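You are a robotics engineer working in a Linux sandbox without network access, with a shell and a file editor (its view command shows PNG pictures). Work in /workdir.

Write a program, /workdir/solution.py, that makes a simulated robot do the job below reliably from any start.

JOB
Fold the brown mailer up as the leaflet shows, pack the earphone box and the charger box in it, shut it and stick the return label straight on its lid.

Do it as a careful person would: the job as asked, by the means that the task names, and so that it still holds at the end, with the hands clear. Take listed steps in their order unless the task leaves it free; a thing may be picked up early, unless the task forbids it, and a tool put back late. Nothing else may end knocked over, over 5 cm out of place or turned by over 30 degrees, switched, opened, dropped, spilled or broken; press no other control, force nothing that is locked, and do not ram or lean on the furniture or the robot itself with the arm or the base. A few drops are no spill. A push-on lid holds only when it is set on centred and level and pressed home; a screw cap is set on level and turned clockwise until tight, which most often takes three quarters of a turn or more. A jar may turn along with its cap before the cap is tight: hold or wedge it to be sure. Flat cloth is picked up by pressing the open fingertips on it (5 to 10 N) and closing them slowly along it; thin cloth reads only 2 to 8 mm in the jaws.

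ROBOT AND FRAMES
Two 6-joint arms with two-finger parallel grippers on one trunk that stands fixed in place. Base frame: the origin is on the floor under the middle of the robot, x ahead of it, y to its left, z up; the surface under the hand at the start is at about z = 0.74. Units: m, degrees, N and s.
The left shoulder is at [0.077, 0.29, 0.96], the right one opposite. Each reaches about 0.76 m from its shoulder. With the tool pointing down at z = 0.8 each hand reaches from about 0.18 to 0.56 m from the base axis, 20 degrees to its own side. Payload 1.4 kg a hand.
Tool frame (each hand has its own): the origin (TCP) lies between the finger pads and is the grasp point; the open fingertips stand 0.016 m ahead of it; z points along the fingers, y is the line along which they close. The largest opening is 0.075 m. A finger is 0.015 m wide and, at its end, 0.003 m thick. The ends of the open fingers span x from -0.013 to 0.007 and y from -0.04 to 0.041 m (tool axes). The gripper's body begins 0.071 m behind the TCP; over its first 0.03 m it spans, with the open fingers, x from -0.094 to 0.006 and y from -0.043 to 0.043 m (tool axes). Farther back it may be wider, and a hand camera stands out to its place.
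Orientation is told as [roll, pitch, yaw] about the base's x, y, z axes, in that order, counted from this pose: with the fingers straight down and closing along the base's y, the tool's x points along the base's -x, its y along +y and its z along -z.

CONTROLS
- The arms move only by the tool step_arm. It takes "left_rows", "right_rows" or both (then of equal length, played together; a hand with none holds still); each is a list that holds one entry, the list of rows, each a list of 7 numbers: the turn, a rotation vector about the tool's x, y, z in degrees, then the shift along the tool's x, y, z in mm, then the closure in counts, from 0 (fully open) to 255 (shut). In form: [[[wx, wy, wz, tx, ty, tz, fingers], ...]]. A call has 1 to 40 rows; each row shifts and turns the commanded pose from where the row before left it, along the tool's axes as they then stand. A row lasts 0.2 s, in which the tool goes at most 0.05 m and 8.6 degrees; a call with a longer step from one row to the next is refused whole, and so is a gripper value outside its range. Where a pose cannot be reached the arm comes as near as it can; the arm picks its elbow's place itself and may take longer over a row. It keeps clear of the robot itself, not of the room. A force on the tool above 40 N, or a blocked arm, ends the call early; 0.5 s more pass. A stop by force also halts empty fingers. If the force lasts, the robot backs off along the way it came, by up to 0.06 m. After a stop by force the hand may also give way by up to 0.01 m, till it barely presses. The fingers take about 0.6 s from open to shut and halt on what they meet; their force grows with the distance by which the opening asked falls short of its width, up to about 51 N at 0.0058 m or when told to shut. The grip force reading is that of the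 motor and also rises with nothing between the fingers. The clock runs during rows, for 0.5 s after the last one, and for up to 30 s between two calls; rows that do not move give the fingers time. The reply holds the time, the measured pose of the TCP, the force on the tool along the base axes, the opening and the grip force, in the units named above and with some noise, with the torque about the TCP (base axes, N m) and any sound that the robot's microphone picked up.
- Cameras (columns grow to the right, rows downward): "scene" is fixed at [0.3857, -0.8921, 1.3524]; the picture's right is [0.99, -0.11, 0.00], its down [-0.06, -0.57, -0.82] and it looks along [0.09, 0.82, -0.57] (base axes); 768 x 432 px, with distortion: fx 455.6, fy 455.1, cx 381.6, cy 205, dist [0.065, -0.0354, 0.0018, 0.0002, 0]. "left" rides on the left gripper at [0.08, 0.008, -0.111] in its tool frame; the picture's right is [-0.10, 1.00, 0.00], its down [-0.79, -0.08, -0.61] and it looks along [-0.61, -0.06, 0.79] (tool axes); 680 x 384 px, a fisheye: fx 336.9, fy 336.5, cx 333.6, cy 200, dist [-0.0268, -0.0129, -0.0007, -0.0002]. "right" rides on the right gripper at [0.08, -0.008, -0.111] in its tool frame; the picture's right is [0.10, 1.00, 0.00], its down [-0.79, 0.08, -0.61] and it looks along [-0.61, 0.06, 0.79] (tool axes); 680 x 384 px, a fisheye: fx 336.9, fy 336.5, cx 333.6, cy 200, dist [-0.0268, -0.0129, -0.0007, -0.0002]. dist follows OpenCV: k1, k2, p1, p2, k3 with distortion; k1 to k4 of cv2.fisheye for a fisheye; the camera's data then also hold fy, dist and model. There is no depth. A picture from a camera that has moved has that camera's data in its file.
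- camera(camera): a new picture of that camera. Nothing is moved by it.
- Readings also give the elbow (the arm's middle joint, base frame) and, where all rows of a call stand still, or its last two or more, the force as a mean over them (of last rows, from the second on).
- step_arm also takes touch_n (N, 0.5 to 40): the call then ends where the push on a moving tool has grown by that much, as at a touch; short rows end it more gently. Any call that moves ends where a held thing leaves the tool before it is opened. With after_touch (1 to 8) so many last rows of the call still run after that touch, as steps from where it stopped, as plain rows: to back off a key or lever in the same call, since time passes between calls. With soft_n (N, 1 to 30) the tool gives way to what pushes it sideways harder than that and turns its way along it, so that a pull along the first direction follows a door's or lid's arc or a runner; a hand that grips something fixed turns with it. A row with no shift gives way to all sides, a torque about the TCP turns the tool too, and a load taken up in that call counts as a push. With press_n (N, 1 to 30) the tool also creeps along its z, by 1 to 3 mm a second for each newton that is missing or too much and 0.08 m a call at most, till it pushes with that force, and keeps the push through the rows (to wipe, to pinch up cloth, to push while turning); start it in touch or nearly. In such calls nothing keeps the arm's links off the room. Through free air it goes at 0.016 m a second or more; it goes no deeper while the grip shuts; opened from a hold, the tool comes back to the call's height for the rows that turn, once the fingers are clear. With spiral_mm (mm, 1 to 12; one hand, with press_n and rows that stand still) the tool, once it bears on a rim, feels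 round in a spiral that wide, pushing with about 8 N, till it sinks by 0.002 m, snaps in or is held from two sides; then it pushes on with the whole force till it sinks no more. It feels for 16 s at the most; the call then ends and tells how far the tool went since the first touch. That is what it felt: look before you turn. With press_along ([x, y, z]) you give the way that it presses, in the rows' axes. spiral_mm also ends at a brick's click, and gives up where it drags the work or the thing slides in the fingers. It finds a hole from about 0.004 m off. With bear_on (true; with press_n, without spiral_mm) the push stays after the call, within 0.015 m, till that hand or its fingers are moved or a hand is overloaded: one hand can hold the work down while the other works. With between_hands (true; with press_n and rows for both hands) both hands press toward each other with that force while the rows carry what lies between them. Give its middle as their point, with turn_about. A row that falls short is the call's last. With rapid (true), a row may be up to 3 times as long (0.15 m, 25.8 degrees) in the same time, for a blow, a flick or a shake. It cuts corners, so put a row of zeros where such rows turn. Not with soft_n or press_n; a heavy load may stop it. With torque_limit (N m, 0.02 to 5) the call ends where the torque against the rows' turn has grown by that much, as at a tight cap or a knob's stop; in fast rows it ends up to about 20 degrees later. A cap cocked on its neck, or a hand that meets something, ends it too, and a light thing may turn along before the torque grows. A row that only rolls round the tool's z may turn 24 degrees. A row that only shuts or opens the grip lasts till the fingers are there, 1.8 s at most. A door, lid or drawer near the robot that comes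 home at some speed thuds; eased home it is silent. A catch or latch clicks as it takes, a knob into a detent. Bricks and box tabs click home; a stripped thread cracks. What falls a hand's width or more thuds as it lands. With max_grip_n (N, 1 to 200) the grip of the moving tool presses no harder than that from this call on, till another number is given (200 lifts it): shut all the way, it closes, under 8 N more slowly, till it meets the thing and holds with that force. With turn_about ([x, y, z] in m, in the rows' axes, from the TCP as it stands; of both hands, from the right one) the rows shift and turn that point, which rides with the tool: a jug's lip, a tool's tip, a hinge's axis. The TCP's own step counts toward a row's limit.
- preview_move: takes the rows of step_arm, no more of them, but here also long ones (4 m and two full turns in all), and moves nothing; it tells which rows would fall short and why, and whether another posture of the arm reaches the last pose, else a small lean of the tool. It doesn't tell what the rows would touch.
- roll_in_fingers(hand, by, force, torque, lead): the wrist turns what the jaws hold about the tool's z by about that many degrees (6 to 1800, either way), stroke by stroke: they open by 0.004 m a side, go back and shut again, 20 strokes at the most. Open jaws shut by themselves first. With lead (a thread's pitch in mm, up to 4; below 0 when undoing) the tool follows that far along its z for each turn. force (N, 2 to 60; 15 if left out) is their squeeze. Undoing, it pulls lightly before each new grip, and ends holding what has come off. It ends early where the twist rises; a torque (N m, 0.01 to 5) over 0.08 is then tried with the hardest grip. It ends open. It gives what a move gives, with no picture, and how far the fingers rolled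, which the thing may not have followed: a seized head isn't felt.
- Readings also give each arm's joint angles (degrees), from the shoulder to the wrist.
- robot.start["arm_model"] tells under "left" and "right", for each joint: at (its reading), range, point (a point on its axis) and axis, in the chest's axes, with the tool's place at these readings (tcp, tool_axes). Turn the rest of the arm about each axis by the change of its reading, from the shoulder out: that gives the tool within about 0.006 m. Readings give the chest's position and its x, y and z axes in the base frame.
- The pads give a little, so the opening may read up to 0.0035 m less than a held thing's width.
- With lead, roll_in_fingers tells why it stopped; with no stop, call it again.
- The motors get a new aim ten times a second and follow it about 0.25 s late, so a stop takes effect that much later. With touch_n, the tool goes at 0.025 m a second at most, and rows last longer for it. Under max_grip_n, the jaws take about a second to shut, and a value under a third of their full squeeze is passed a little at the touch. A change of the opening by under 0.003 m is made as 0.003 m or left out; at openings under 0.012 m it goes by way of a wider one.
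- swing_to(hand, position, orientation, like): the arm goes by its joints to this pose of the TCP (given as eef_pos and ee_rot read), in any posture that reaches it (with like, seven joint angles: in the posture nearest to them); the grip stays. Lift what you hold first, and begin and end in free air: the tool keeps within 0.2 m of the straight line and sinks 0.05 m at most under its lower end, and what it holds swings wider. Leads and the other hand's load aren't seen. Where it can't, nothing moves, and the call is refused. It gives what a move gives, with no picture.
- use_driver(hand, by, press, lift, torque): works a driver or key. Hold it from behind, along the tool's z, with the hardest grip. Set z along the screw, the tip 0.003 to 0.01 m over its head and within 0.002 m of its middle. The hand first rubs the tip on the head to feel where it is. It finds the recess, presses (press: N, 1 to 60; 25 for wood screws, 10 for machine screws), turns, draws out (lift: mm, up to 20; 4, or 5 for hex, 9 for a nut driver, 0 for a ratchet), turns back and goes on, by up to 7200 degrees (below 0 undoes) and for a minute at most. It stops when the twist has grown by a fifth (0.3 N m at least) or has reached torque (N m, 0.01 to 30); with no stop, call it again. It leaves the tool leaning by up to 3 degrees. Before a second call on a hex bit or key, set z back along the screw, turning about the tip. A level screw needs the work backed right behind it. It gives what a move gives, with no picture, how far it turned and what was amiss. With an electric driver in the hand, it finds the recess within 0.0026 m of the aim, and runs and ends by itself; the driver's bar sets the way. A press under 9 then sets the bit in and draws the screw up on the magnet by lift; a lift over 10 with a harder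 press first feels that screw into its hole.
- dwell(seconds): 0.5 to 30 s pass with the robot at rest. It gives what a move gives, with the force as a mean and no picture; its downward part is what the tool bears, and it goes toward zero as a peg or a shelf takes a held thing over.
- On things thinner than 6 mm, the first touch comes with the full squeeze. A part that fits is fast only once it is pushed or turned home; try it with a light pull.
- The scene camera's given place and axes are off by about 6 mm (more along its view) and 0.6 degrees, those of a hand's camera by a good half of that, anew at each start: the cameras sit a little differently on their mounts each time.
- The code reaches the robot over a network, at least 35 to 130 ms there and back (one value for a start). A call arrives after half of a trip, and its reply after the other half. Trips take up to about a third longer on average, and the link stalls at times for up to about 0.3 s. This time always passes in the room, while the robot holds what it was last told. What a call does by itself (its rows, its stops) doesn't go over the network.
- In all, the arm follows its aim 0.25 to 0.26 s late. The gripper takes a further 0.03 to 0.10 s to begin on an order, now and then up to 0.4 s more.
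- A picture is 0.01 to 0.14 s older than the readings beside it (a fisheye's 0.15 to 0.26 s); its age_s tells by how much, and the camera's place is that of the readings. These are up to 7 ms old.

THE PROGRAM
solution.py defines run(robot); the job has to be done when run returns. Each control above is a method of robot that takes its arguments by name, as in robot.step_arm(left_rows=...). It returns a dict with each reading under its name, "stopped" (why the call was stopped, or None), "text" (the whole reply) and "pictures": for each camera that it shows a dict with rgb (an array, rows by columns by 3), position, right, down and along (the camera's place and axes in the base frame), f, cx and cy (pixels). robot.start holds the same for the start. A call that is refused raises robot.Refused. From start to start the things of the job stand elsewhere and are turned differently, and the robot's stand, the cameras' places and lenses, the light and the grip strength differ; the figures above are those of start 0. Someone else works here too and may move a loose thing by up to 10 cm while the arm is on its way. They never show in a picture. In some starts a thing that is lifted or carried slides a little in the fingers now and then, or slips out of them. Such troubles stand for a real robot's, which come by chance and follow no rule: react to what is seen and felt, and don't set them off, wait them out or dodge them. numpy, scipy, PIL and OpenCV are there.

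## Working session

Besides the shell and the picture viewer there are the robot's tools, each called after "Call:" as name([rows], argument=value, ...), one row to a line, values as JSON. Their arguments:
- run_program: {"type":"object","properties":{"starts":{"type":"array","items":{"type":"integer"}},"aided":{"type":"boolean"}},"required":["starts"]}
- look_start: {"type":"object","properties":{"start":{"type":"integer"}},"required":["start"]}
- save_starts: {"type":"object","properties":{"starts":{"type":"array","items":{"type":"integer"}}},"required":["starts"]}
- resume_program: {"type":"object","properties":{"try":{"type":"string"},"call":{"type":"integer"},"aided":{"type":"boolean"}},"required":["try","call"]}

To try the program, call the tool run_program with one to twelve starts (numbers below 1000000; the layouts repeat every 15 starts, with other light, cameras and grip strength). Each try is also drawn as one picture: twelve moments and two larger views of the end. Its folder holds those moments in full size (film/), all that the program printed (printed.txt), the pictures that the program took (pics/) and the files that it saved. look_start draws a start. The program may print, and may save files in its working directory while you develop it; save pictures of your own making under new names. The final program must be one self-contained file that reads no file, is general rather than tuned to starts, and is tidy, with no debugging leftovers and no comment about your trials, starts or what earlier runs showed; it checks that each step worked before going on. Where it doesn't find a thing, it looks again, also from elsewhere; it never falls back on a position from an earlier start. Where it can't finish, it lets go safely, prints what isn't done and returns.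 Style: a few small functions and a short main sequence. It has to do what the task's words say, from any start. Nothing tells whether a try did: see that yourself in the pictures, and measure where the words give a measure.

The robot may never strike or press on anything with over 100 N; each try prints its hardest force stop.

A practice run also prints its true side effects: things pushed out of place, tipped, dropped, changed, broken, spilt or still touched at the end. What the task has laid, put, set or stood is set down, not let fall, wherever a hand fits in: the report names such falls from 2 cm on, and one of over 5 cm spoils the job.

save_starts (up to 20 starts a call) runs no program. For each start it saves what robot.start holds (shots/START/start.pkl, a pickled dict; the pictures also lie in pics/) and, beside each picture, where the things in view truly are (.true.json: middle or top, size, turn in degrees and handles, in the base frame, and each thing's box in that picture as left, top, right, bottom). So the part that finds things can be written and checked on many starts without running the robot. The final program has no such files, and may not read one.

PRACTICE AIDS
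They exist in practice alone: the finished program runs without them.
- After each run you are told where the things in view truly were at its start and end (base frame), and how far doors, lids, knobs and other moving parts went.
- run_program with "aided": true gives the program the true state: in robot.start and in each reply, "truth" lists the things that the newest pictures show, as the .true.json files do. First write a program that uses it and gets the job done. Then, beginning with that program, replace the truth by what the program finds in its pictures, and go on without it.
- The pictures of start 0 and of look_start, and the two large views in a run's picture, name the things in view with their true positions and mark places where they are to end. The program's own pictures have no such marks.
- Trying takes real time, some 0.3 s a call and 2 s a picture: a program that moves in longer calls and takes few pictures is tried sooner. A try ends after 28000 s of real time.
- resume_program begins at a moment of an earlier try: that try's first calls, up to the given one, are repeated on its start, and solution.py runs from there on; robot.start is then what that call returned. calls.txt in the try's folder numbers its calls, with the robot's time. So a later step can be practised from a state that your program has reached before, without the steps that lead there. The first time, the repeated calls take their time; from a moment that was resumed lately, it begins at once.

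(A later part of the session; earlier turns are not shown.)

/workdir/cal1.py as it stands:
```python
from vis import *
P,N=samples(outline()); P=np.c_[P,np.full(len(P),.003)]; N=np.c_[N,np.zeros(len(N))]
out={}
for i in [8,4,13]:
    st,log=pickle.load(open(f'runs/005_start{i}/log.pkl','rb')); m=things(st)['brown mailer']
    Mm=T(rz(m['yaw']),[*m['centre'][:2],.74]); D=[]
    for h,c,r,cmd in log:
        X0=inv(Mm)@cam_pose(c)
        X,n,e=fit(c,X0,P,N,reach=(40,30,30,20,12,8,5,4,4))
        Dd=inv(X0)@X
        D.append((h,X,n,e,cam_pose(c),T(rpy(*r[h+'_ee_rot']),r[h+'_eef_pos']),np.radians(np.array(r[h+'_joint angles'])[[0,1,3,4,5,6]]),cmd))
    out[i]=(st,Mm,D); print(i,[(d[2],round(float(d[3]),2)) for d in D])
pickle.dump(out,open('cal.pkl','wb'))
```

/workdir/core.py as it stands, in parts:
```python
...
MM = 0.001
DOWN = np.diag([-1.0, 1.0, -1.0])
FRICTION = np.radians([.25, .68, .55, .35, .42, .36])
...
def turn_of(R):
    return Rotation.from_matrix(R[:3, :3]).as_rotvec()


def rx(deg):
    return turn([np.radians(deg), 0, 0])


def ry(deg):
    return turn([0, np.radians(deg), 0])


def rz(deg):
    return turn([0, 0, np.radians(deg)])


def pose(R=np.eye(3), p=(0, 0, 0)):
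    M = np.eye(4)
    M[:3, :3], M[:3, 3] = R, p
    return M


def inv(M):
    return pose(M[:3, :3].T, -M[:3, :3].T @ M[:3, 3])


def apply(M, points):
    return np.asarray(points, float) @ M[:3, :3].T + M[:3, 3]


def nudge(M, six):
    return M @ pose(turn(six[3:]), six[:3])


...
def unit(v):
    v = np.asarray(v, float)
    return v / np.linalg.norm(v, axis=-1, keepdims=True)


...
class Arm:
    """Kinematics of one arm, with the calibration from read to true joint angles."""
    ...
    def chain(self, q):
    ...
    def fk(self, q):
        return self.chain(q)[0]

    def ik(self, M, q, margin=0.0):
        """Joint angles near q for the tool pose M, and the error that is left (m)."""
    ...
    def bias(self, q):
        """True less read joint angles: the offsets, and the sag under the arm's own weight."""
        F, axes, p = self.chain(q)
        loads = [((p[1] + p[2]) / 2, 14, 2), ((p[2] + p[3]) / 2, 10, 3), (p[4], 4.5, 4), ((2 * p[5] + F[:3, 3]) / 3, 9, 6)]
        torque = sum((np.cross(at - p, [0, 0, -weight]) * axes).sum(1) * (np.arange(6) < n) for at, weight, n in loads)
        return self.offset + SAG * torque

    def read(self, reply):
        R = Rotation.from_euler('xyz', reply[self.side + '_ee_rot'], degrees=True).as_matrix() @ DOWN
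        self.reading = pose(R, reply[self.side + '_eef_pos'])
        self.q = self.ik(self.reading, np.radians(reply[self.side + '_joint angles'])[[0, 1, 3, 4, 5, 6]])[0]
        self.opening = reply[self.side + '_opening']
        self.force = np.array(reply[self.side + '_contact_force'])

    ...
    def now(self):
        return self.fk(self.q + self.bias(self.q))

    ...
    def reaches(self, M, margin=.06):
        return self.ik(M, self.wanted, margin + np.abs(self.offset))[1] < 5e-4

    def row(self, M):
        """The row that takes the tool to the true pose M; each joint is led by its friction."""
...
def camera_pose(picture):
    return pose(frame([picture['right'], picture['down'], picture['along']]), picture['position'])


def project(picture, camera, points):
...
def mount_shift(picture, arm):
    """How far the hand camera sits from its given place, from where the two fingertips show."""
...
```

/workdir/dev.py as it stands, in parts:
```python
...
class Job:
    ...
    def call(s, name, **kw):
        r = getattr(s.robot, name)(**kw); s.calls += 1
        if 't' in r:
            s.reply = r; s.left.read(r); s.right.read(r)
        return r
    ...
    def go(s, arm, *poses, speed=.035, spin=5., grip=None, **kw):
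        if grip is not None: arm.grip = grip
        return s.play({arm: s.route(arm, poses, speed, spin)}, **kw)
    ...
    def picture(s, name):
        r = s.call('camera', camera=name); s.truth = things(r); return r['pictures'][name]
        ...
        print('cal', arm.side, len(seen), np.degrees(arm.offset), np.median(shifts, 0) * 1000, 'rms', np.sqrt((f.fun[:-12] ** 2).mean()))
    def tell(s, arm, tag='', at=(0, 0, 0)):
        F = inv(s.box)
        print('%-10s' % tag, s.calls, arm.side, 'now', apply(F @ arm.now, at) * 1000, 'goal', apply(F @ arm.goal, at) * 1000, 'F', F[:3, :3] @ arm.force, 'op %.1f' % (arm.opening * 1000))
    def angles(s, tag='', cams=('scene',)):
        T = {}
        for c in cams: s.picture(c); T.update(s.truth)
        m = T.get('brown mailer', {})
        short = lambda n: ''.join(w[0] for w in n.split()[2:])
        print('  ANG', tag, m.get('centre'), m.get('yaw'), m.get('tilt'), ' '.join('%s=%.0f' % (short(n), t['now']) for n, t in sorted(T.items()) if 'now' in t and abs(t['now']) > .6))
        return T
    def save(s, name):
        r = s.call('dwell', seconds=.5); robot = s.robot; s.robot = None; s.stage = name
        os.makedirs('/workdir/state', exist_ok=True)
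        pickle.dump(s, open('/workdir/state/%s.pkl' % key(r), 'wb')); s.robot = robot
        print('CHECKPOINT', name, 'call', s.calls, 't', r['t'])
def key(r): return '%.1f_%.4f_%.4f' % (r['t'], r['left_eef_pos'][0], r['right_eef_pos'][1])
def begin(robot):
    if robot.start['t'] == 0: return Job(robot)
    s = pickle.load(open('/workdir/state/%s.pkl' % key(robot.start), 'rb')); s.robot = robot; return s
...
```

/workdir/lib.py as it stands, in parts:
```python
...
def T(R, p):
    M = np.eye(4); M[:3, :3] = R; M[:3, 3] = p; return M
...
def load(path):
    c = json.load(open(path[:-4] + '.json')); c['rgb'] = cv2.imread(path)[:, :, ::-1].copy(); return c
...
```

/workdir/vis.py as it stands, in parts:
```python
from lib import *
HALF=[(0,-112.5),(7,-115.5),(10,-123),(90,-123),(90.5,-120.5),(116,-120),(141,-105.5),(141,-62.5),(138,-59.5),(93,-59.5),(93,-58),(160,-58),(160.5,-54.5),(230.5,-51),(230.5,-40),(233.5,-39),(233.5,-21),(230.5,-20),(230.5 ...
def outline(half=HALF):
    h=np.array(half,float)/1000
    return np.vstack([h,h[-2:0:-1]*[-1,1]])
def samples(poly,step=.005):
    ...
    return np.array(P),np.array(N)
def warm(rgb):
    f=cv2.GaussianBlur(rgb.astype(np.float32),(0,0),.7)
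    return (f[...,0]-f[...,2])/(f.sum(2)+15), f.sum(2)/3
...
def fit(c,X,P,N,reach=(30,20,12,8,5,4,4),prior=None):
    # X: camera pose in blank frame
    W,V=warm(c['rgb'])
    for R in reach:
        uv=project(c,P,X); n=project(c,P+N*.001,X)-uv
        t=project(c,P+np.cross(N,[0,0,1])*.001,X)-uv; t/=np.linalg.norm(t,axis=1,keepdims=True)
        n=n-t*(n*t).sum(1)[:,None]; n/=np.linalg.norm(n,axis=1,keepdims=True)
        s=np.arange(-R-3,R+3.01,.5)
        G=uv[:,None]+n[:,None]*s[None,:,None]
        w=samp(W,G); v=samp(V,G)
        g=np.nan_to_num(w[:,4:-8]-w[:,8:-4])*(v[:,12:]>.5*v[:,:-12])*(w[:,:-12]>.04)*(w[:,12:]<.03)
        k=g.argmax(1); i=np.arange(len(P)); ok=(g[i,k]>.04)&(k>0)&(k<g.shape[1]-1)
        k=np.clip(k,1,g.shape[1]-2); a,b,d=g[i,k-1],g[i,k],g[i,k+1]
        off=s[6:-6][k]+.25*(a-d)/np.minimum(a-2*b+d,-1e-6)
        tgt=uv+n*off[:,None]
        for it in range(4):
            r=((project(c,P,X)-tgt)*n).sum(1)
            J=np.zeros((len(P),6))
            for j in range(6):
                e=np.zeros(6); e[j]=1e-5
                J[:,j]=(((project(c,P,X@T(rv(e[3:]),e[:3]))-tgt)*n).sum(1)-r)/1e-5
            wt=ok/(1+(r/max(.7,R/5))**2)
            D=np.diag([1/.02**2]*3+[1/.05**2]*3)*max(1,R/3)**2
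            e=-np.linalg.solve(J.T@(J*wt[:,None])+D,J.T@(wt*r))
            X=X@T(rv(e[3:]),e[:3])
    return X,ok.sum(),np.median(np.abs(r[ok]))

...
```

```bash
cd /workdir; ls runs/006_start4/pics/*.png | tr '\n' ' '; cat > mont.py <<'E'
import sys,cv2,numpy as np,glob
# usage: mont.py run cols scale [patterns...]
run=sorted(glob.glob('/workdir/runs/'+sys.argv[1]+'*'))[-1]; cols=int(sys.argv[2]); sc=float(sys.argv[3]); ims=[]
for pat in sys.argv[4:]:
    crop=None
    if ':' in pat: pat,c=pat.split(':'); crop=list(map(int,c.split(',')))
    sl=slice(None)
    if '@' in pat: pat,c=pat.split('@'); sl=slice(*[int(x) if x else None for x in c.split('~')])
    for f in sorted(glob.glob(run+'/'+('' if '/' in pat else 'pics/')+pat+'.png'))[sl]:
        im=cv2.imread(f)
        if crop: im=im[crop[1]:crop[3],crop[0]:crop[2]]
        im=cv2.resize((255*(im/255.)**.7).astype(np.uint8),None,fx=sc,fy=sc,interpolation=cv2.INTER_CUBIC if sc>1 else cv2.INTER_AREA)
        cv2.putText(im,f.split('/')[-1][:-4],(3,14),0,.5,(0,255,255),1); ims.append(im)
H=max(i.shape[0] for i in ims); W=max(i.shape[1] for i in ims)
ims=[np.pad(i,((0,H-i.shape[0]),(0,W-i.shape[1]),(0,0))) for i in ims]
while len(ims)%cols: ims.append(np.zeros_like(ims[0]))
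cv2.imwrite('/workdir/pics/a.png',np.vstack([np.hstack(ims[i:i+cols]) for i in range(0,len(ims),cols)]))
E
python3 mont.py 006 2 1 '*_right@-6~-4' '*_right@-1~' '*_scene@-1~'
```

```text
runs/006_start4/pics/000_left.png runs/006_start4/pics/000_right.png runs/006_start4/pics/000_scene.png runs/006_start4/pics/003_right.png runs/006_start4/pics/006_right.png runs/006_start4/pics/009_right.png runs/006_start4/pics/013_left.png runs/006_start4/pics/015_left.png runs/006_start4/pics/018_left.png runs/006_start4/pics/040_right.png runs/006_start4/pics/047_right.png runs/006_start4/pics/048_scene.png runs/006_start4/pics/050_right.png runs/006_start4/pics/052_right.png runs/006_start4/pics/054_right.png runs/006_start4/pics/056_right.png runs/006_start4/pics/057_scene.png 
```

View /workdir/pics/a.png

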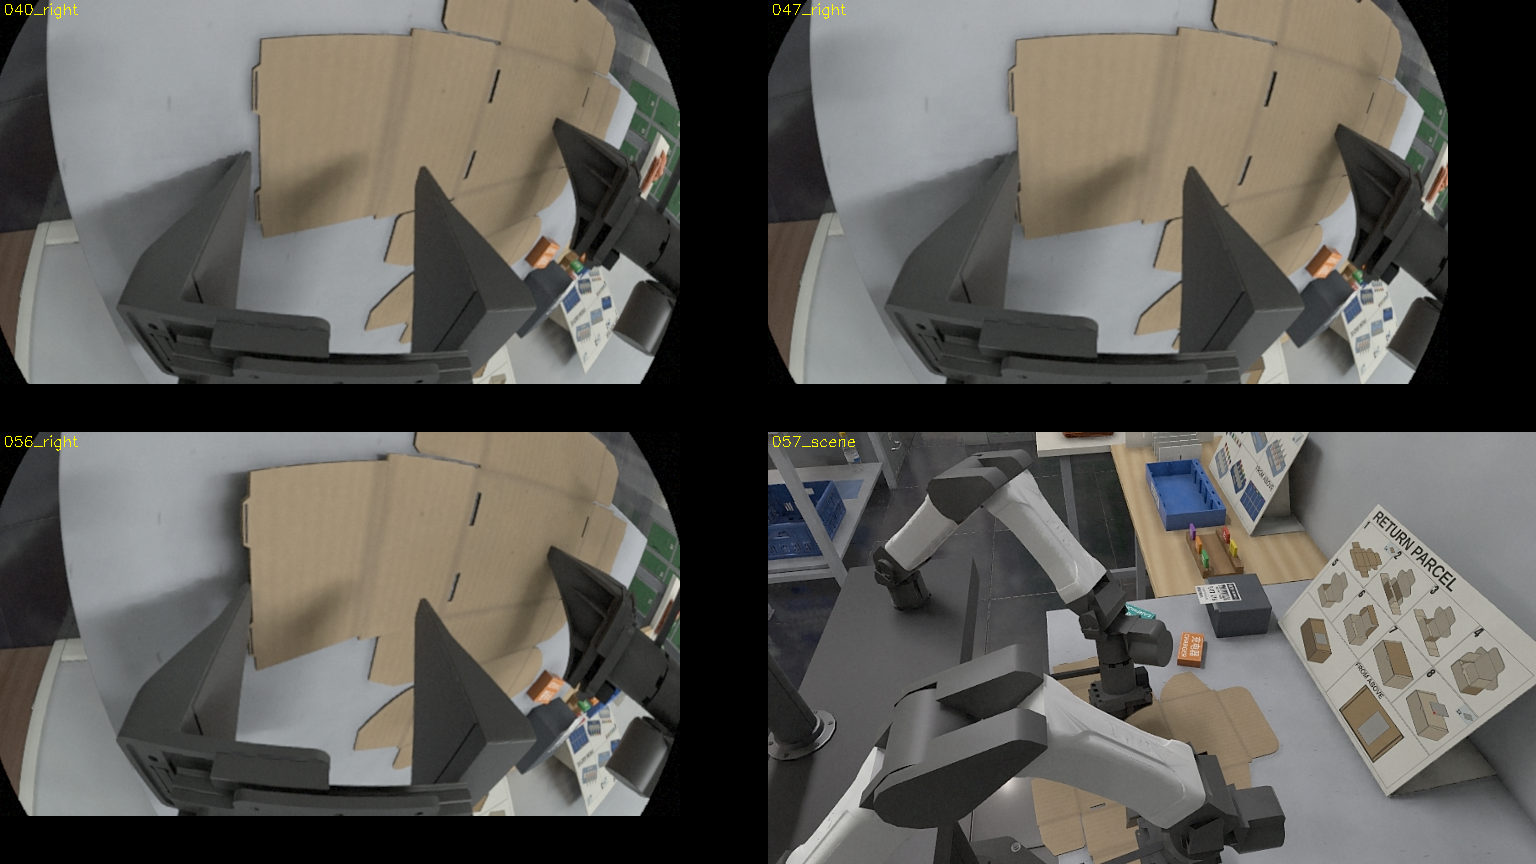

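```bash
cd /workdir; cat > t5.py <<'E'
from dev import *
import dev, lib, glob
s=pickle.load(open(glob.glob('state/30.6*')[0],'rb')); R=s.right
st=pickle.load(open('shots/4/start.pkl','rb')); R0=Arm(st,'right')
print(np.round(R.mount[:3,3]-R0.mount[:3,3],4)*1000)
for n in ['040','047']:
    p=lib.load(f'runs/006_start4/pics/{n}_right.png')
    M=camera_pose(p)@inv(R0.mount); q=R.ik(M,R.q)[0]; R.q=q
    X0=inv(s.box)@R.now@R.mount
    X,k,e=vis.fit(p,X0,dev._P,dev._N)
    print(k,e,np.degrees(q),'model',apply(X0@inv(R.mount),(0,-.0385,.016))*1000,'pnp',apply(X@inv(R.mount),(0,-.0385,.016))*1000,np.degrees(turn_of(X@inv(X0))))
    print(mount_shift(p,R)*1000)
E
python3 t5.py
```

```text
[-3.  -0.4  2.9]
202 0.3658037615810616 [ -1.4  43.   99.3  39.4  65.9 -11.1] model [245.7  -2.3  -4.3] pnp [236.3   2.7   3.8] [-0.4  0.3  0.3]
[-0.   0.1  1. ]
191 0.3921356798412109 [  1.6  41.5 101.   36.7  69.4  -7.1] model [236.8  -0.5  -3.3] pnp [232.    2.8   3.6] [-0.4  0.1 -0. ]
[-1.4 -0.7 -1.8]
```

```bash
cd /workdir; python3 - <<'E'
s=open('vis.py').read()
s=s.replace("    for R in reach:\n        uv=","    for R in reach:\n        P=P.copy(); P[:,2]=np.where(((X[:3,3]-P)*N).sum(1)>0,ZN,.003)\n        uv=")
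s=s.replace("def warm(","ZN=0.\ndef warm(")
s=s.replace("    return X,ok.sum(),np.median(np.abs(r[ok]))","    fit.H=J.T@(J*wt[:,None]); fit.r=np.where(ok,r,np.nan); fit.P=P; fit.sc=np.linalg.norm(project(c,P+N*.001,X)-uv,axis=1)\n    return X,ok.sum(),np.median(np.abs(r[ok]))")
open('vis.py','w').write(s)
E
cat > t6.py <<'E'
import vis
from vis import *
P,N=samples(outline()); P=np.c_[P,np.full(len(P),.003)]; N=np.c_[N,np.zeros(len(N))]
out=pickle.load(open('cal.pkl','rb'))
for zn in [.003,.0015,0.]:
    vis.ZN=zn; E=[]; Rr=[]; near=[]
    for i in [8,4,13]:
        st,log=pickle.load(open(f'runs/005_start{i}/log.pkl','rb'))
        for (h,c,r,cmd),d in list(zip(log,out[i][2]))[::2]:
            X,n,e=fit(c,d[1],P,N,reach=(5,4,4)); E.append(e); Rr.append(-fit.r/fit.sc); near.append(((X[:3,3]-P)*N).sum(1)>0)
    Rr=np.array(Rr); near=np.array(near)
    print(zn,np.mean(E),'near',np.nanmedian(Rr[near]),'far',np.nanmedian(Rr[~near]))
m=np.nanmedian(Rr,0)
for p,n,v in list(zip(P,N,m))[::4]: print('(%.0f,%.0f)%.1f'%(p[0]*1000,p[1]*1000,v),end=' ')
E
python3 t6.py 2>&1 | grep -v Warn; python3 mont.py 006 1 3 '040_right:220,0,680,260'
```

```text
0.003 0.2936364142125789 near 0.037187269619313935 far 0.023107941266839797
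0.0015 0.28750914615948214 near -0.02246126229464941 far -0.009355477937032392
0.0 0.3022713881851326 near -0.1741278135828051 far -0.05533730551481442
(8,-119)-1.3 (28,-123)0.1 (48,-123)0.1 (68,-123)0.1 (88,-123)-0.2 (108,-120)-0.4 (128,-113)-0.3 (141,-97)-0.0 (141,-76)0.1 (147,-58)-0.5 (168,-54)-1.0 (188,-53)-0.7 (208,-52)-0.6 (228,-51)-0.6 (234,-30)-0.4 (230,-8)0.0 (230,12)0.2 (234,36)0.0 (223,51)-0.2 (203,52)-0.3 (183,53)-0.6 (163,54)-0.9 (142,58)-0.2 (141,81)0.5 (141,103)0.3 (124,116)0.1 (103,120)-0.0 (87,127)-1.2 (108,138)0.2 (124,152)-0.1 (137,171)-0.1 (139,192)0.1 (131,209)0.2 (111,216)0.3 (91,223)0.2 (77,242)-0.1 (77,262)-0.1 (75,282)-0.6 (54,294)-0.4 (34,294)-0.1 (13,294)-0.0 (-8,294)-0.1 (-28,294)-0.2 (-49,294)0.1 (-70,288)-0.4 (-77,267)-0.3 (-77,247)-0.3 (-86,225)0.1 (-106,218)0.6 (-126,211)0.3 (-139,198)0.2 (-139,176)0.1 (-127,157)0.1 (-112,142)0.3 (-93,130)-0.8 (-98,120)0.1 (-119,119)-0.2 (-138,107)0.1 (-141,87)0.4 (-141,65)0.2 (-157,58)-0.4 (-178,54)-0.6 (-198,53)-0.3 (-218,52)-0.1 (-230,43)0.3 (-230,18)0.6 (-230,-2)0.1 (-234,-24)-0.5 (-230,-48)-0.3 (-213,-52)-0.6 (-193,-53)-1.0 (-173,-54)-0.8 (-152,-58)-0.5 (-141,-71)0.1 (-141,-92)0.0 (-133,-110)-0.1 (-113,-120)-0.3 (-93,-120)0.6 (-72,-123)0.2 (-52,-123)0.2 (-32,-123)0.1 (-12,-123)-0.3 
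```

View /workdir/pics/a.png

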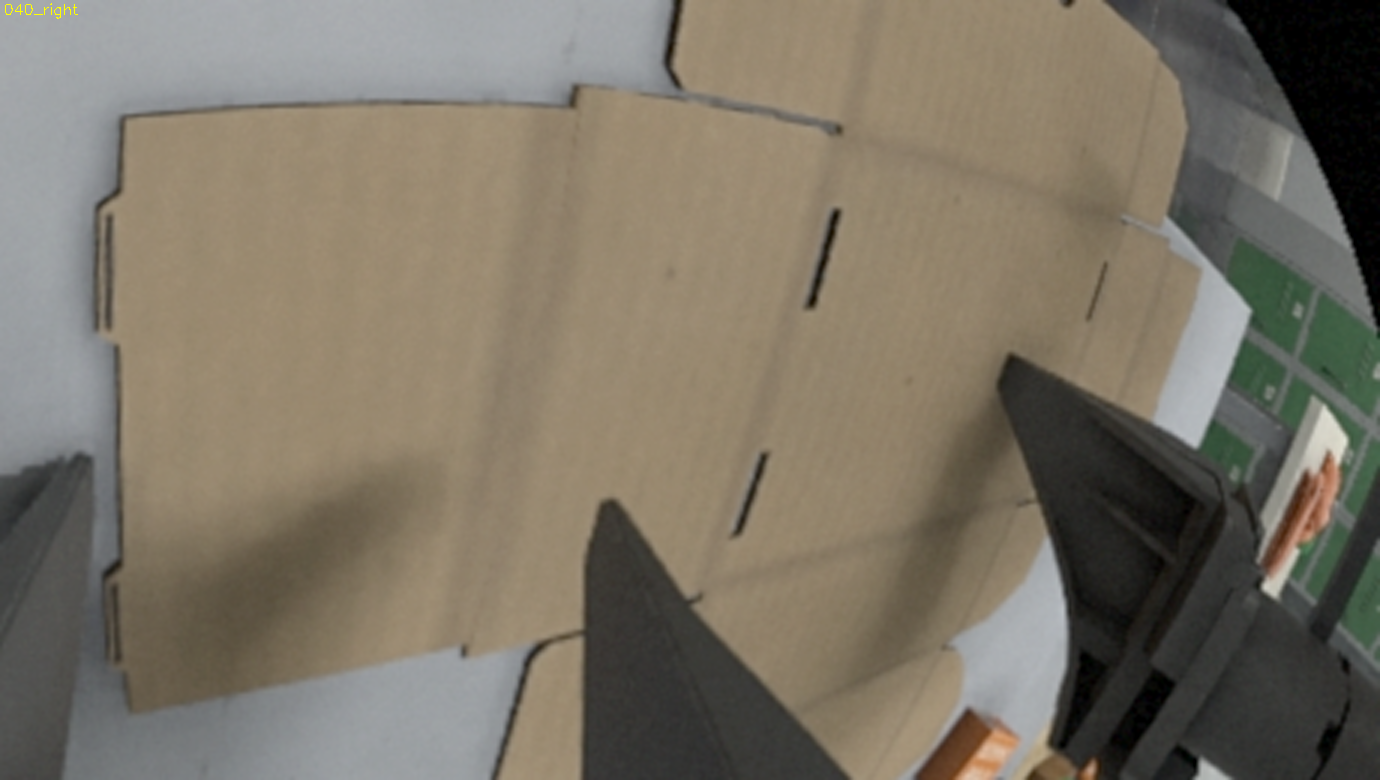

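```bash
cd /workdir; sed -i 's/^ZN=0\./ZN=.002/' vis.py; python3 - <<'E'
s=open('/workdir/vis.py').read()
s=s.replace('(160.5,-54.5),(230.5,-51)','(160.5,-53.5),(230.5,-50.7)').replace('(230.5,51),(160.5,54.5)','(230.5,50.7),(160.5,53.5)').replace('(160,-58)','(160,-57.7)').replace('(160,58)','(160,57.7)').replace('(84,126),(102,133)','(84,127),(102,133.3)')
open('/workdir/vis.py','w').write(s)
E
sed -i 's/,cmd))$/,cmd,fit.H))/' cal1.py; python3 cal1.py >/dev/null
cat > cal3.py <<'E'
from dev import *
import dev,lib,sys
np.set_printoptions(precision=2)
out=pickle.load(open('cal.pkl','rb'))
def torque(a,q):
    F, axes, p = a.chain(q)
    loads = [((p[1] + p[2]) / 2, 14, 2), ((p[2] + p[3]) / 2, 10, 3), (p[4], 4.5, 4), ((2 * p[5] + F[:3, 3]) / 3, 9, 6)]
    return sum((np.cross(at - p, [0, 0, -weight]) * axes).sum(1) * (np.arange(6) < n) for at, weight, n in loads)
for i,(st,Mm,D) in out.items():
  _,log=pickle.load(open(f'runs/005_start{i}/log.pkl','rb'))
  for h in ['right','left']:
    a=Arm(st,h); sh=[]
    for n,c,r,cmd in log:
        if n==h: a.read(r); sh.append(mount_shift(c,a))
    C0=a.mount.copy(); a.mount[:3,3]+=np.median(sh,0)
    E=[d for d in D if d[0]==h and d[2]>110 and d[3]<.45]
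    qs=[a.ik(d[5],d[6])[0] for d in E]; qc=[a.ik(d[7],d[6])[0] for d in E]; G=[torque(a,q) for q in qs]
    pts0=a.points.copy(); tool0=a.tool.copy()
    names=['off','grav','lashg','lashdir','geom','harm']
    for use in [[0],[0,1],[0,1,2],[0,1,2,3],[0,1,4],[0,1,5]]:
        def dq(x,q,g,dr): return x[0]*.1+x[1]*g*.02+x[2]*np.tanh(g/.05)*.02+x[3]*dr*.01+x[5]*(q-a.q0)*.03
        def setup(z):
            x=np.zeros((6,6)); x[use]=z[9:].reshape(-1,6)
            a.points=pts0.copy(); a.tool=tool0.copy()
            for j,k in [(3,0),(4,1)]:
                d=unit(pts0[k+2]-pts0[k+1])*x[4][k]*.003
                a.points[k+2:]+=d; a.tool[:3,3]+=d
            a.tool[:3,3]+=tool0[:3,:3]@x[4][2:5]*.003
            return x,nudge(a.mount,z[:6]*([.001]*3+[.005]*3)),nudge(Mm,[z[6]*.001,z[7]*.001,0,0,0,z[8]*.005])
        def res(z):
            x,Cc,M2=setup(z); o=[]
            for j,d in enumerate(E):
                Er=inv(M2@d[1])@a.fk(qs[j]+dq(x,qs[j],G[j],np.sign(qc[j]-qs[j])))@Cc
                o+=[*(apply(Er,[0,0,.17])-[0,0,.17])*1000,*np.degrees(turn_of(Er))*4]
            return np.r_[o,z]
        s=least_squares(res,np.zeros(9+6*len(use)),loss='soft_l1',max_nfev=12); r=s.fun[:len(E)*6].reshape(-1,6); x,Cc,M2=setup(s.x)
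        print(i,h,len(E),use,'rms',np.sqrt((r**2).mean(0))/[1,1,1,4,4,4],s.x[:9] if len(use)==2 else '',names[use[-1]],x[use[-1]]*[5.7,1.15,1.15,.57,3,3][use[-1]])
        if i==4 and h=='right':
            q=np.radians([-1.4,43.,99.3,39.4,65.9,-11.1]); print('      test',apply(inv(M2)@a.fk(q+dq(x,q,torque(a,q),0))@Cc@inv(a.mount),(0,-.0385,.016))*1000)
    a.points=pts0
E
python3 cal3.py
```

```text
8 right 22 [0] rms [1.29 1.62 1.01 0.44 0.34 0.23]  off [-1.05 -0.47  0.96 -3.17 -2.1  -2.34]
8 right 22 [0, 1] rms [1.17 1.61 0.89 0.4  0.33 0.18] [-0.01  0.02 -0.88 -0.91  1.73  0.87 -0.03 10.04  2.02] grav [-0.    0.07 -0.04  1.1   0.02  0.98]
8 right 22 [0, 1, 2] rms [1.18 1.59 0.84 0.37 0.31 0.17]  lashg [ 0.   -0.04  0.02  0.23  0.1   0.22]
8 right 22 [0, 1, 2, 3] rms [1.16 1.55 0.78 0.37 0.29 0.16]  lashdir [-0.03  0.07 -0.02 -0.15 -0.07  0.01]
8 right 22 [0, 1, 4] rms [1.   1.6  0.84 0.38 0.33 0.18]  geom [-3.09 -3.11  0.45 -0.03 -3.06  0.  ]
8 right 22 [0, 1, 5] rms [1.08 1.53 0.81 0.4  0.33 0.17]  harm [-0.33 -2.54 -0.97 -1.31 -0.35 -0.01]
8 left 14 [0] rms [1.11 1.6  0.67 0.29 0.14 0.22]  off [ 0.3  -0.13  0.97 -1.56  0.25 -2.01]
8 left 14 [0, 1] rms [0.99 1.34 0.73 0.23 0.13 0.17] [-0.09 -0.4  -0.42 -0.92 -0.27 -0.13 -0.46  0.04 -0.98] grav [-0.    0.14  0.2   0.63  0.41  1.2 ]
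8 left 14 [0, 1, 2] rms [0.9  1.22 0.87 0.2  0.1  0.15]  lashg [ 0.   -0.05  0.02  0.22 -0.02  0.32]
8 left 14 [0, 1, 2, 3] rms [0.55 0.97 0.94 0.19 0.1  0.12]  lashdir [-0.13 -0.01  0.01 -0.11  0.01 -0.02]
8 left 14 [0, 1, 4] rms [0.95 1.32 0.68 0.24 0.12 0.17]  geom [-0.81  1.11  0.74 -0.12 -0.35  0.  ]
8 left 14 [0, 1, 5] rms [0.77 1.11 0.76 0.2  0.12 0.13]  harm [-1.43 -0.75  0.46 -1.05 -0.29 -0.19]
4 right 22 [0] rms [1.43 1.02 1.42 0.32 0.21 0.22]  off [-1.25  0.03  0.75  2.39 -0.95  1.61]
      test [239.61   1.86  -0.57]
4 right 22 [0, 1] rms [1.45 0.83 1.3  0.25 0.21 0.17] [ 0.72 -0.26  1.49 -0.03  0.16 -0.34  0.06 -8.84 -4.51] grav [-0.   -0.01  0.2   0.9   0.22  0.66]
      test [240.17   3.93  -0.46]
4 right 22 [0, 1, 2] rms [1.53 0.79 1.3  0.2  0.18 0.18]  lashg [ 0.    0.01 -0.02  0.19  0.17  0.14]
      test [240.39   3.49  -0.58]
4 right 22 [0, 1, 2, 3] rms [1.32 0.74 1.2  0.2  0.16 0.12]  lashdir [-0.17 -0.05 -0.   -0.04 -0.13 -0.08]
      test [241.18   4.43  -0.58]
4 right 22 [0, 1, 4] rms [1.1  0.82 1.01 0.25 0.21 0.16]  geom [-4.41 -0.82 -0.78  1.19 -0.67  0.  ]
      test [238.77   2.01   0.06]
4 right 22 [0, 1, 5] rms [1.13 0.89 1.   0.23 0.22 0.18]  harm [-0.93  2.44 -1.37 -1.08 -0.48 -0.27]
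      test [238.41   2.97  -0.07]
4 left 14 [0] rms [1.71 1.59 1.38 0.32 0.23 0.26]  off [-1.18  0.64  0.19  1.82  0.37  2.12]
4 left 14 [0, 1] rms [1.38 1.58 1.52 0.31 0.17 0.24] [ 0.25  0.42  0.4   0.37  0.12 -0.12 -1.36 -1.17  0.31] grav [-0.   -0.03  0.33  0.59  0.43  0.41]
4 left 14 [0, 1, 2] rms [1.36 1.49 1.49 0.31 0.17 0.24]  lashg [ 0.    0.03 -0.06  0.12  0.13  0.18]
4 left 14 [0, 1, 2, 3] rms [1.09 1.36 1.37 0.33 0.17 0.17]  lashdir [-0.15  0.02 -0.   -0.1  -0.04 -0.08]
4 left 14 [0, 1, 4] rms [1.44 1.52 1.5  0.3  0.18 0.24]  geom [ 0.6   2.09 -0.67  0.3   0.8   0.  ]
4 left 14 [0, 1, 5] rms [1.13 1.26 1.53 0.32 0.16 0.2 ]  harm [-1.51  0.03  1.18  0.07 -0.12 -0.26]
13 right 20 [0] rms [1.09 1.34 0.83 0.29 0.19 0.17]  off [ 0.02 -0.6   1.36 -0.01  0.95 -2.11]
13 right 20 [0, 1] rms [1.19 1.12 0.74 0.21 0.17 0.14] [-0.05  0.71 -0.88 -0.91  0.26  0.21 -0.25 -5.2  -0.91] grav [-0.    0.04  0.17  0.55  0.11  0.5 ]
13 right 20 [0, 1, 2] rms [1.16 1.15 0.67 0.21 0.15 0.14]  lashg [ 0.   -0.03 -0.    0.18  0.1   0.16]
13 right 20 [0, 1, 2, 3] rms [1.14 1.16 0.6  0.18 0.14 0.13]  lashdir [-0.03  0.1  -0.06  0.02 -0.04  0.  ]
13 right 20 [0, 1, 4] rms [1.02 1.06 0.74 0.21 0.16 0.14]  geom [-1.85 -0.43 -0.02  0.01 -3.17  0.  ]
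13 right 20 [0, 1, 5] rms [1.2  1.1  0.66 0.2  0.16 0.16]  harm [-0.21 -0.4  -0.63 -1.64  0.29 -0.12]
13 left 12 [0] rms [1.53 1.99 1.45 0.23 0.3  0.2 ]  off [-0.71  0.86 -0.27  1.33  0.86  1.78]
13 left 12 [0, 1] rms [1.51 1.75 1.45 0.23 0.25 0.2 ] [-1.16  0.04 -0.95  0.42  0.58  3.81 -0.15  0.05 -0.1 ] grav [ 0.   -0.1   0.2   0.43  0.21  0.27]
13 left 12 [0, 1, 2] rms [1.55 1.89 1.34 0.18 0.24 0.19]  lashg [ 0.    0.08 -0.05  0.23  0.03  0.39]
13 left 12 [0, 1, 2, 3] rms [0.93 1.73 0.82 0.17 0.28 0.17]  lashdir [-0.21 -0.1  -0.46 -0.34  0.03  0.09]
13 left 12 [0, 1, 4] rms [1.64 1.55 1.38 0.22 0.26 0.2 ]  geom [-0.22  1.12  1.17 -3.17 -3.23  0.  ]
13 left 12 [0, 1, 5] rms [1.52 1.49 1.55 0.23 0.24 0.16]  harm [-0.81 -0.15  0.74 -0.78 -0.02 -0.18]
```

```bash
cd /workdir
python3 - <<'E'
s=open('/workdir/dev.py').read()
s=s.replace("    def tell(","""    def relook(s, arm):
        s.go(arm, arm.goal); p = s.picture(arm.side); X0 = inv(s.box) @ arm.now @ arm.mount
        X, n, e = vis.fit(p, X0, _P, _N, reach=(20, 12, 8, 5, 4, 4)); g = arm.bias(arm.q); old = arm.now
        def res(x):
            E = inv(s.box @ X) @ arm.fk(arm.q + g + x) @ arm.mount
            return np.r_[(apply(E, [0, 0, .17]) - [0, 0, .17]) * 2000, np.degrees(turn_of(E)) * 4, x / .015]
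        arm.offset = arm.offset + least_squares(res, np.zeros(6)).x
        print('relook', arm.side, n, round(e, 2), (arm.now - old)[:3, 3] * 1000)
    def at(s, R, p, point=(0, 0, .016)): return s.box @ pose(R, np.array(p) * MM - R @ np.array(point))
    def tell(""")
open('/workdir/dev.py','w').write(s)
E
cat > solution.py <<'E'
import sys; sys.path.insert(0,'/workdir')
from dev import *
def run(robot):
    s=begin(robot)
    L,R=s.left,s.right; B=s.at
    FWD=rz(90)@DOWN   # body toward the lid
    tip=(0,0,.016)
    Lr=ry(-30)@FWD
    s.go(L,B(Lr,(-75,10,40)),grip=255); s.go(L,B(Lr,(-75,10,-14)),speed=.012)
    Rr=rx(25)@ry(20)@rz(90)@FWD; f=(0.006,.0385,.016)
    print(Rr@np.array(f)*1000, R.reaches(B(Rr,(60,-135,40),f)))
    s.go(R,B(Rr,(60,-135,30),f),grip=0); s.relook(R)
    s.go(R,B(Rr,(60,-133,-3),f),speed=.008); s.tell(R,'down',f)
    s.go(R,B(Rr,(60,-110,-1),f),speed=.008); s.tell(R,'push',f)
    arc=lambda a,r:(60,-56.5-r*np.cos(np.radians(a)),1.5+r*np.sin(np.radians(a)))
    for a in [15,30,45,60,75,90]:
        s.go(R,B(Rr,arc(a,52),f),speed=.008); s.tell(R,'arc %d'%a,f); s.angles('',('right',))
    s.go(R,B(Rr,(60,-90,100),f)); s.go(R,B(Rr,(60,-130,100),f),grip=255); s.angles('free',('right','scene'))
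    s.call('dwell',seconds=10); s.angles('10s')
    s.save('fw')
E
```

```text
(no output)
```

Call:
resume_program(try="runs/006_start4", call=16, aided=true)

```text
start 4: the program crashed; ended at 31 s after 0 calls; force stops 0; side effects: none; picture: runs/007_start4/film.png
truly, at the start (base frame, m): brown mailer middle [0.382, -0.039, 0.741], turned -83.0 degrees; earphone box middle [0.483, 0.298, 0.749], turned 139.0 degrees; brown mailer inside top [0.386, -0.039, 0.743], turned -83.0 degrees; charger box middle [0.584, 0.175, 0.75], turned -110.0 degrees; return label middle [0.659, 0.264, 0.815], turned -93.0 degrees; brown mailer front wall middle [0.293, -0.05, 0.741], turned to -0.0 degrees (shut 90.0, open 0.0); brown mailer right front ear middle [0.307, -0.164, 0.741], turned to -0.0 degrees (shut 90.0, open 0.0); brown mailer right outer wall middle [0.396, -0.165, 0.741], turned to -0.0 degrees (shut 90.0, open 0.0); brown mailer right wall top middle [0.4, -0.202, 0.741], turned to 0.0 degrees (shut 90.0, open 0.0); brown mailer back wall middle [0.471, -0.029, 0.741], turned to -0.0 degrees (shut 90.0, open 0.0); brown mailer left front ear middle [0.28, 0.065, 0.741], turned to -0.0 degrees (shut 90.0, open 0.0); brown mailer right back ear middle [0.483, -0.143, 0.741], turned to 0.0 degrees (shut 90.0, open 0.0); brown mailer right inner wall middle [0.405, -0.238, 0.741], turned to 0.0 degrees (shut 90.0, open 0.0); brown mailer left outer wall middle [0.367, 0.087, 0.741], turned to -0.0 degrees (shut 90.0, open 0.0); brown mailer left wall top middle [0.363, 0.124, 0.741], turned to 0.0 degrees (shut 90.0, open 0.0); brown mailer left back ear middle [0.457, 0.085, 0.741], turned to 0.0 degrees (shut 90.0, open 0.0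)
truly, at the end (base frame, m): brown mailer middle [0.382, -0.039, 0.741], turned -83.0 degrees; earphone box middle [0.483, 0.298, 0.749], turned 139.0 degrees; brown mailer inside top [0.386, -0.039, 0.743], turned -83.0 degrees; charger box middle [0.584, 0.175, 0.75], turned -110.0 degrees; return label middle [0.659, 0.264, 0.815], turned -93.0 degrees; brown mailer right inner wall middle [0.405, -0.238, 0.741], turned to 0.0 degrees (shut 90.0, open 0.0); brown mailer right front ear middle [0.307, -0.164, 0.741], turned to -0.0 degrees (shut 90.0, open 0.0); brown mailer right wall top middle [0.4, -0.202, 0.741], turned to 0.0 degrees (shut 90.0, open 0.0); brown mailer left inner wall middle [0.359, 0.16, 0.741], turned to 0.0 degrees (shut 90.0, open 0.0); brown mailer right outer wall middle [0.396, -0.165, 0.741], turned to -0.0 degrees (shut 90.0, open 0.0); brown mailer left wall top middle [0.363, 0.124, 0.741], turned to 0.0 degrees (shut 90.0, open 0.0); brown mailer left outer wall middle [0.367, 0.087, 0.741], turned to -0.0 degrees (shut 90.0, open 0.0); brown mailer left front ear middle [0.28, 0.065, 0.741], turned to -0.0 degrees (shut 90.0, open 0.0); brown mailer right back ear middle [0.483, -0.143, 0.741], turned to 0.0 degrees (shut 90.0, open 0.0); brown mailer front wall middle [0.293, -0.05, 0.741], turned to -0.0 degrees (shut 90.0, open 0.0); brown mailer left back ear middle [0.457, 0.085, 0.741], turned to 0.0 degrees (shut 90.0, open 0.0)
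truly, parts that move: brown mailer front wall turns from 90 (shut) to 0 (open) degrees: -0 at the start, -0 to -0 on the way, -0 at the end; brown mailer right front ear turns from 90 (shut) to 0 (open) degrees: -0 at the start, -0 to -0 on the way, -0 at the end; brown mailer right outer wall turns from 90 (shut) to 0 (open) degrees: -0 at the start, -0 to -0 on the way, -0 at the end; brown mailer right wall top turns from 90 (shut) to 0 (open) degrees: 0 at the start, 0 to 0 on the way, 0 at the end; brown mailer back wall turns from 90 (shut) to 0 (open) degrees: -0 at the start, -0 to -0 on the way, -0 at the end; brown mailer left front ear turns from 90 (shut) to 0 (open) degrees: -0 at the start, -0 to -0 on the way, -0 at the end; brown mailer right back ear turns from 90 (shut) to 0 (open) degrees: 0 at the start, 0 to 0 on the way, 0 at the end; brown mailer right inner wall turns from 90 (shut) to 0 (open) degrees: 0 at the start, 0 to 0 on the way, 0 at the end
Traceback (most recent call last):
  File "solution.py", line 4, in run
    s=begin(robot)
  File "/workdir/dev.py", line 85, in begin
    s = pickle.load(open('/workdir/state/%s.pkl' % key(robot.start), 'rb')); s.robot = robot; return s
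                    ~~~~^^^^^^^^^^^^^^^^^^^^^^^^^^^^^^^^^^^^^^^^^^^^^^^^^^
FileNotFoundError: [Errno 2] No such file or directory: '/workdir/state/30.6_0.3048_-0.2959.pkl'
```

```bash
cd /workdir && ls state; sed -n 12,19p runs/006_start4/calls.txt; tail -3 runs/007_start4/calls.txt
```

```text
30.6_0.3051_-0.2958.pkl
12 21.5 s camera
13 26.5 s step_arm
14 26.6 s camera
15 29.6 s step_arm
16 30.6 s dwell
17 33.5 s step_arm
18 35.1 s step_arm
19 36.0 s step_arm
14 26.6 s camera
15 29.6 s step_arm
16 30.6 s dwell
```

```bash
cd /workdir && python3 - <<'E'
s=open('/workdir/dev.py').read()
s=s.replace("""    s = pickle.load(open('/workdir/state/%s.pkl' % key(robot.start), 'rb')); s.robot = robot; return s""",
"""    import glob
    me = np.array(key(robot.start).split('_'), float)
    f = min(glob.glob('/workdir/state/*.pkl'), key=lambda f: np.abs((np.array(f.split('/')[-1][:-4].split('_'), float) - me) * [.01, 1, 1]).sum())
    print('resume', f, me); s = pickle.load(open(f, 'rb')); s.robot = robot; s.left.read(robot.start); s.right.read(robot.start); return s""")
open('/workdir/dev.py','w').write(s)
E
cat > p.sh <<'E'
#!/bin/bash
cat $(ls -d /workdir/runs/$1* | tail -1)/printed.txt
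E
chmod +x p.sh
```

```text
(no output)
```

Call:
resume_program(try="runs/006_start4", call=16, aided=true)

```text
start 4: the program ran to its end; ended at 64 s after 26 calls; force stops 0; side effects: return box is still touched; picture: runs/008_start4/film.png
truly, at the start (base frame, m): brown mailer middle [0.382, -0.039, 0.741], turned -83.0 degrees; earphone box middle [0.483, 0.298, 0.749], turned 139.0 degrees; brown mailer inside top [0.386, -0.039, 0.743], turned -83.0 degrees; charger box middle [0.584, 0.175, 0.75], turned -110.0 degrees; return label middle [0.659, 0.264, 0.815], turned -93.0 degrees; brown mailer front wall middle [0.293, -0.05, 0.741], turned to -0.0 degrees (shut 90.0, open 0.0); brown mailer right front ear middle [0.307, -0.164, 0.741], turned to -0.0 degrees (shut 90.0, open 0.0); brown mailer right outer wall middle [0.396, -0.165, 0.741], turned to -0.0 degrees (shut 90.0, open 0.0); brown mailer right wall top middle [0.4, -0.202, 0.741], turned to 0.0 degrees (shut 90.0, open 0.0); brown mailer back wall middle [0.471, -0.029, 0.741], turned to -0.0 degrees (shut 90.0, open 0.0); brown mailer left front ear middle [0.28, 0.065, 0.741], turned to -0.0 degrees (shut 90.0, open 0.0); brown mailer right back ear middle [0.483, -0.143, 0.741], turned to 0.0 degrees (shut 90.0, open 0.0); brown mailer right inner wall middle [0.405, -0.238, 0.741], turned to 0.0 degrees (shut 90.0, open 0.0); brown mailer left outer wall middle [0.367, 0.087, 0.741], turned to -0.0 degrees (shut 90.0, open 0.0); brown mailer left wall top middle [0.363, 0.124, 0.741], turned to 0.0 degrees (shut 90.0, open 0.0); brown mailer left back ear middle [0.457, 0.085, 0.741], turned to 0.0 degrees (shut 90.0, open 0.0)
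truly, at the end (base frame, m): brown mailer middle [0.385, -0.045, 0.741], turned -82.0 degrees; earphone box middle [0.483, 0.298, 0.749], turned 139.0 degrees; brown mailer inside top [0.389, -0.045, 0.743], turned -82.0 degrees; charger box middle [0.584, 0.175, 0.75], turned -110.0 degrees; return label middle [0.659, 0.264, 0.815], turned -93.0 degrees; brown mailer left outer wall middle [0.368, 0.08, 0.742], turned to 0.1 degrees (shut 90.0, open 0.0); brown mailer left wall top middle [0.363, 0.117, 0.742], turned to -0.0 degrees (shut 90.0, open 0.0); brown mailer left back ear middle [0.458, 0.081, 0.742], turned to 0.2 degrees (shut 90.0, open 0.0); brown mailer left front ear middle [0.282, 0.056, 0.742], turned to 0.0 degrees (shut 90.0, open 0.0); brown mailer left inner wall middle [0.358, 0.153, 0.742], turned to -0.0 degrees (shut 90.0, open 0.0); brown mailer back wall middle [0.475, -0.033, 0.741], turned to 0.0 degrees (shut 90.0, open 0.0); brown mailer front wall middle [0.297, -0.058, 0.742], turned to 1.1 degrees (shut 90.0, open 0.0); brown mailer right front ear middle [0.313, -0.172, 0.742], turned to 0.0 degrees (shut 90.0, open 0.0); brown mailer left lid wing middle [0.548, 0.085, 0.742], turned to 0.1 degrees (shut 90.0, open 0.0); brown mailer right outer wall middle [0.403, -0.171, 0.742], turned to 0.0 degrees (shut 90.0, open 0.0); brown mailer lid middle [0.562, -0.021, 0.742], turned to -0.0 degrees (shut 90.0, open 0.0)
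truly, parts that move: brown mailer front wall turns from 90 (shut) to 0 (open) degrees: -0 at the start, -0 to 1.1 on the way, 1.1 at the end; brown mailer right front ear turns from 90 (shut) to 0 (open) degrees: -0 at the start, -0 to -0 on the way, 0 at the end; brown mailer right outer wall turns from 90 (shut) to 0 (open) degrees: -0 at the start, -0 to -0 on the way, 0 at the end; brown mailer right wall top turns from 90 (shut) to 0 (open) degrees: 0 at the start, 0 to 0 on the way, -0 at the end; brown mailer back wall turns from 90 (shut) to 0 (open) degrees: -0 at the start, -0 to -0 on the way, 0 at the end; brown mailer left front ear turns from 90 (shut) to 0 (open) degrees: -0 at the start, -0 to -0 on the way, 0 at the end; brown mailer right back ear turns from 90 (shut) to 0 (open) degrees: 0 at the start, 0 to 0 on the way, 0 at the end; brown mailer right inner wall turns from 90 (shut) to 0 (open) degrees: 0 at the start, 0 to 0 on the way, 0 at the end
resume /workdir/state/30.6_0.3051_-0.2958.pkl [30.6  0.3 -0.3]
[  0.2 -27.7 -31.8] True
relook right 173 0.36 [ 0.5 -3.7 -7.3]
down       22 right now [  62.7 -136.8   -5.4] goal [  59.8 -132.8   -2.9] F [ 1.1 -0.6  0. ] op 74.9
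push       23 right now [  63.3 -118.5   -5.3] goal [  60.1 -110.1   -1.1] F [ 0.7 -2.8  0.8] op 74.9
arc 15     24 right now [  57.8 -105.7   15.8] goal [  60.1 -106.9   14.9] F [-0.2 -0.7 -0.9] op 74.9
  ANG  [0.385, -0.045, 0.741] -82.0 0 fw=1
arc 30     26 right now [  58.8 -100.5   28.4] goal [  60.1 -101.7   27.4] F [-1.2 -0.4 -0.9] op 74.9
  ANG  [0.385, -0.045, 0.741] -82.0 0 fw=1
arc 45     28 right now [ 60.  -92.5  38.2] goal [ 60.1 -93.4  38.2] F [-0.6 -1.1 -1.4] op 74.9
  ANG  [0.385, -0.045, 0.741] -82.0 0 fw=1
arc 60     30 right now [ 59.1 -81.9  47.1] goal [ 60.1 -82.6  46.4] F [ 0.8 -0.4 -0.7] op 74.9
  ANG  [0.385, -0.045, 0.741] -82.0 0 fw=1
arc 75     32 right now [ 59.9 -70.5  50.8] goal [ 60.1 -70.1  51.6] F [ 0.3 -3.  -1. ] op 74.9
  ANG  [0.385, -0.045, 0.741] -82.0 0 fw=1
arc 90     34 right now [ 59.8 -57.   52.7] goal [ 60.  -56.6  53.4] F [ 1.4 -1.4 -0.4] op 74.9
  ANG  [0.385, -0.045, 0.741] -82.0 0 fw=1
  ANG free [0.385, -0.045, 0.741] -82.0 0 fw=1
  ANG 10s [0.385, -0.045, 0.741] -82.0 0 fw=1
CHECKPOINT fw call 42 t 64.3
```

```bash
cd /workdir; ls runs/008_start4/pics/ | tr '\n' ' '; cat > t5.py <<'E'
from dev import *
import dev, lib, glob
s=pickle.load(open(glob.glob('state/30.6*')[0],'rb')); R=s.right
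st=pickle.load(open('shots/4/start.pkl','rb')); R0=Arm(st,'right'); ims=[]
for f in sorted(glob.glob('runs/008_start4/pics/*right.png'))[-8:-6]:
    p=lib.load(f)
    M=camera_pose(p)@inv(R0.mount); q=R.ik(M,R.q)[0]; R.q=q
    X0=inv(s.box)@R.now@R.mount
    X,k,e=vis.fit(p,X0,dev._P,dev._N)
    print(f,k,e,np.degrees(q),'model',apply(X0@inv(R.mount),(0.006,.0385,.016))*1000,'pnp',apply(X@inv(R.mount),(0.006,.0385,.016))*1000,np.degrees(turn_of(X@inv(X0))))
    im=cv2.resize(p['rgb'][:,:,::-1],None,fx=2,fy=2,interpolation=cv2.INTER_CUBIC)
    for u,r in zip(project(p,X,dev._P),vis.fit.r): cv2.circle(im,tuple((u*2+.5).round().astype(int)),1,(0,255,0) if abs(r)<1 else (0,0,255),-1)
    ims.append(im)
cv2.imwrite('pics/a.png',np.vstack(ims))
E
python3 t5.py
```

```text
029_right.json 029_right.png 033_right.json 033_right.png 036_right.json 036_right.png 038_right.json 038_right.png 040_right.json 040_right.png 042_right.json 042_right.png 044_right.json 044_right.png 048_right.json 048_right.png 049_scene.json 049_scene.png 052_scene.json 052_scene.png runs/008_start4/pics/029_right.png 171 0.35026209862648533 [ 48.5   1.5 156.8 -12.7  90.4 -54.5] model [  62.6 -137.3   29.2] pnp [  66.5 -136.4   21.1] [-0.2  0.9  0.2]
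runs/008_start4/pics/033_right.png 171 0.3681217974645684 [ 45.6   8.2 151.4 -14.8  88.9 -57.4] model [  53.5 -106.1   23.6] pnp [  52.1 -111.6   18.3] [-0.3  0.8 -0.4]
```

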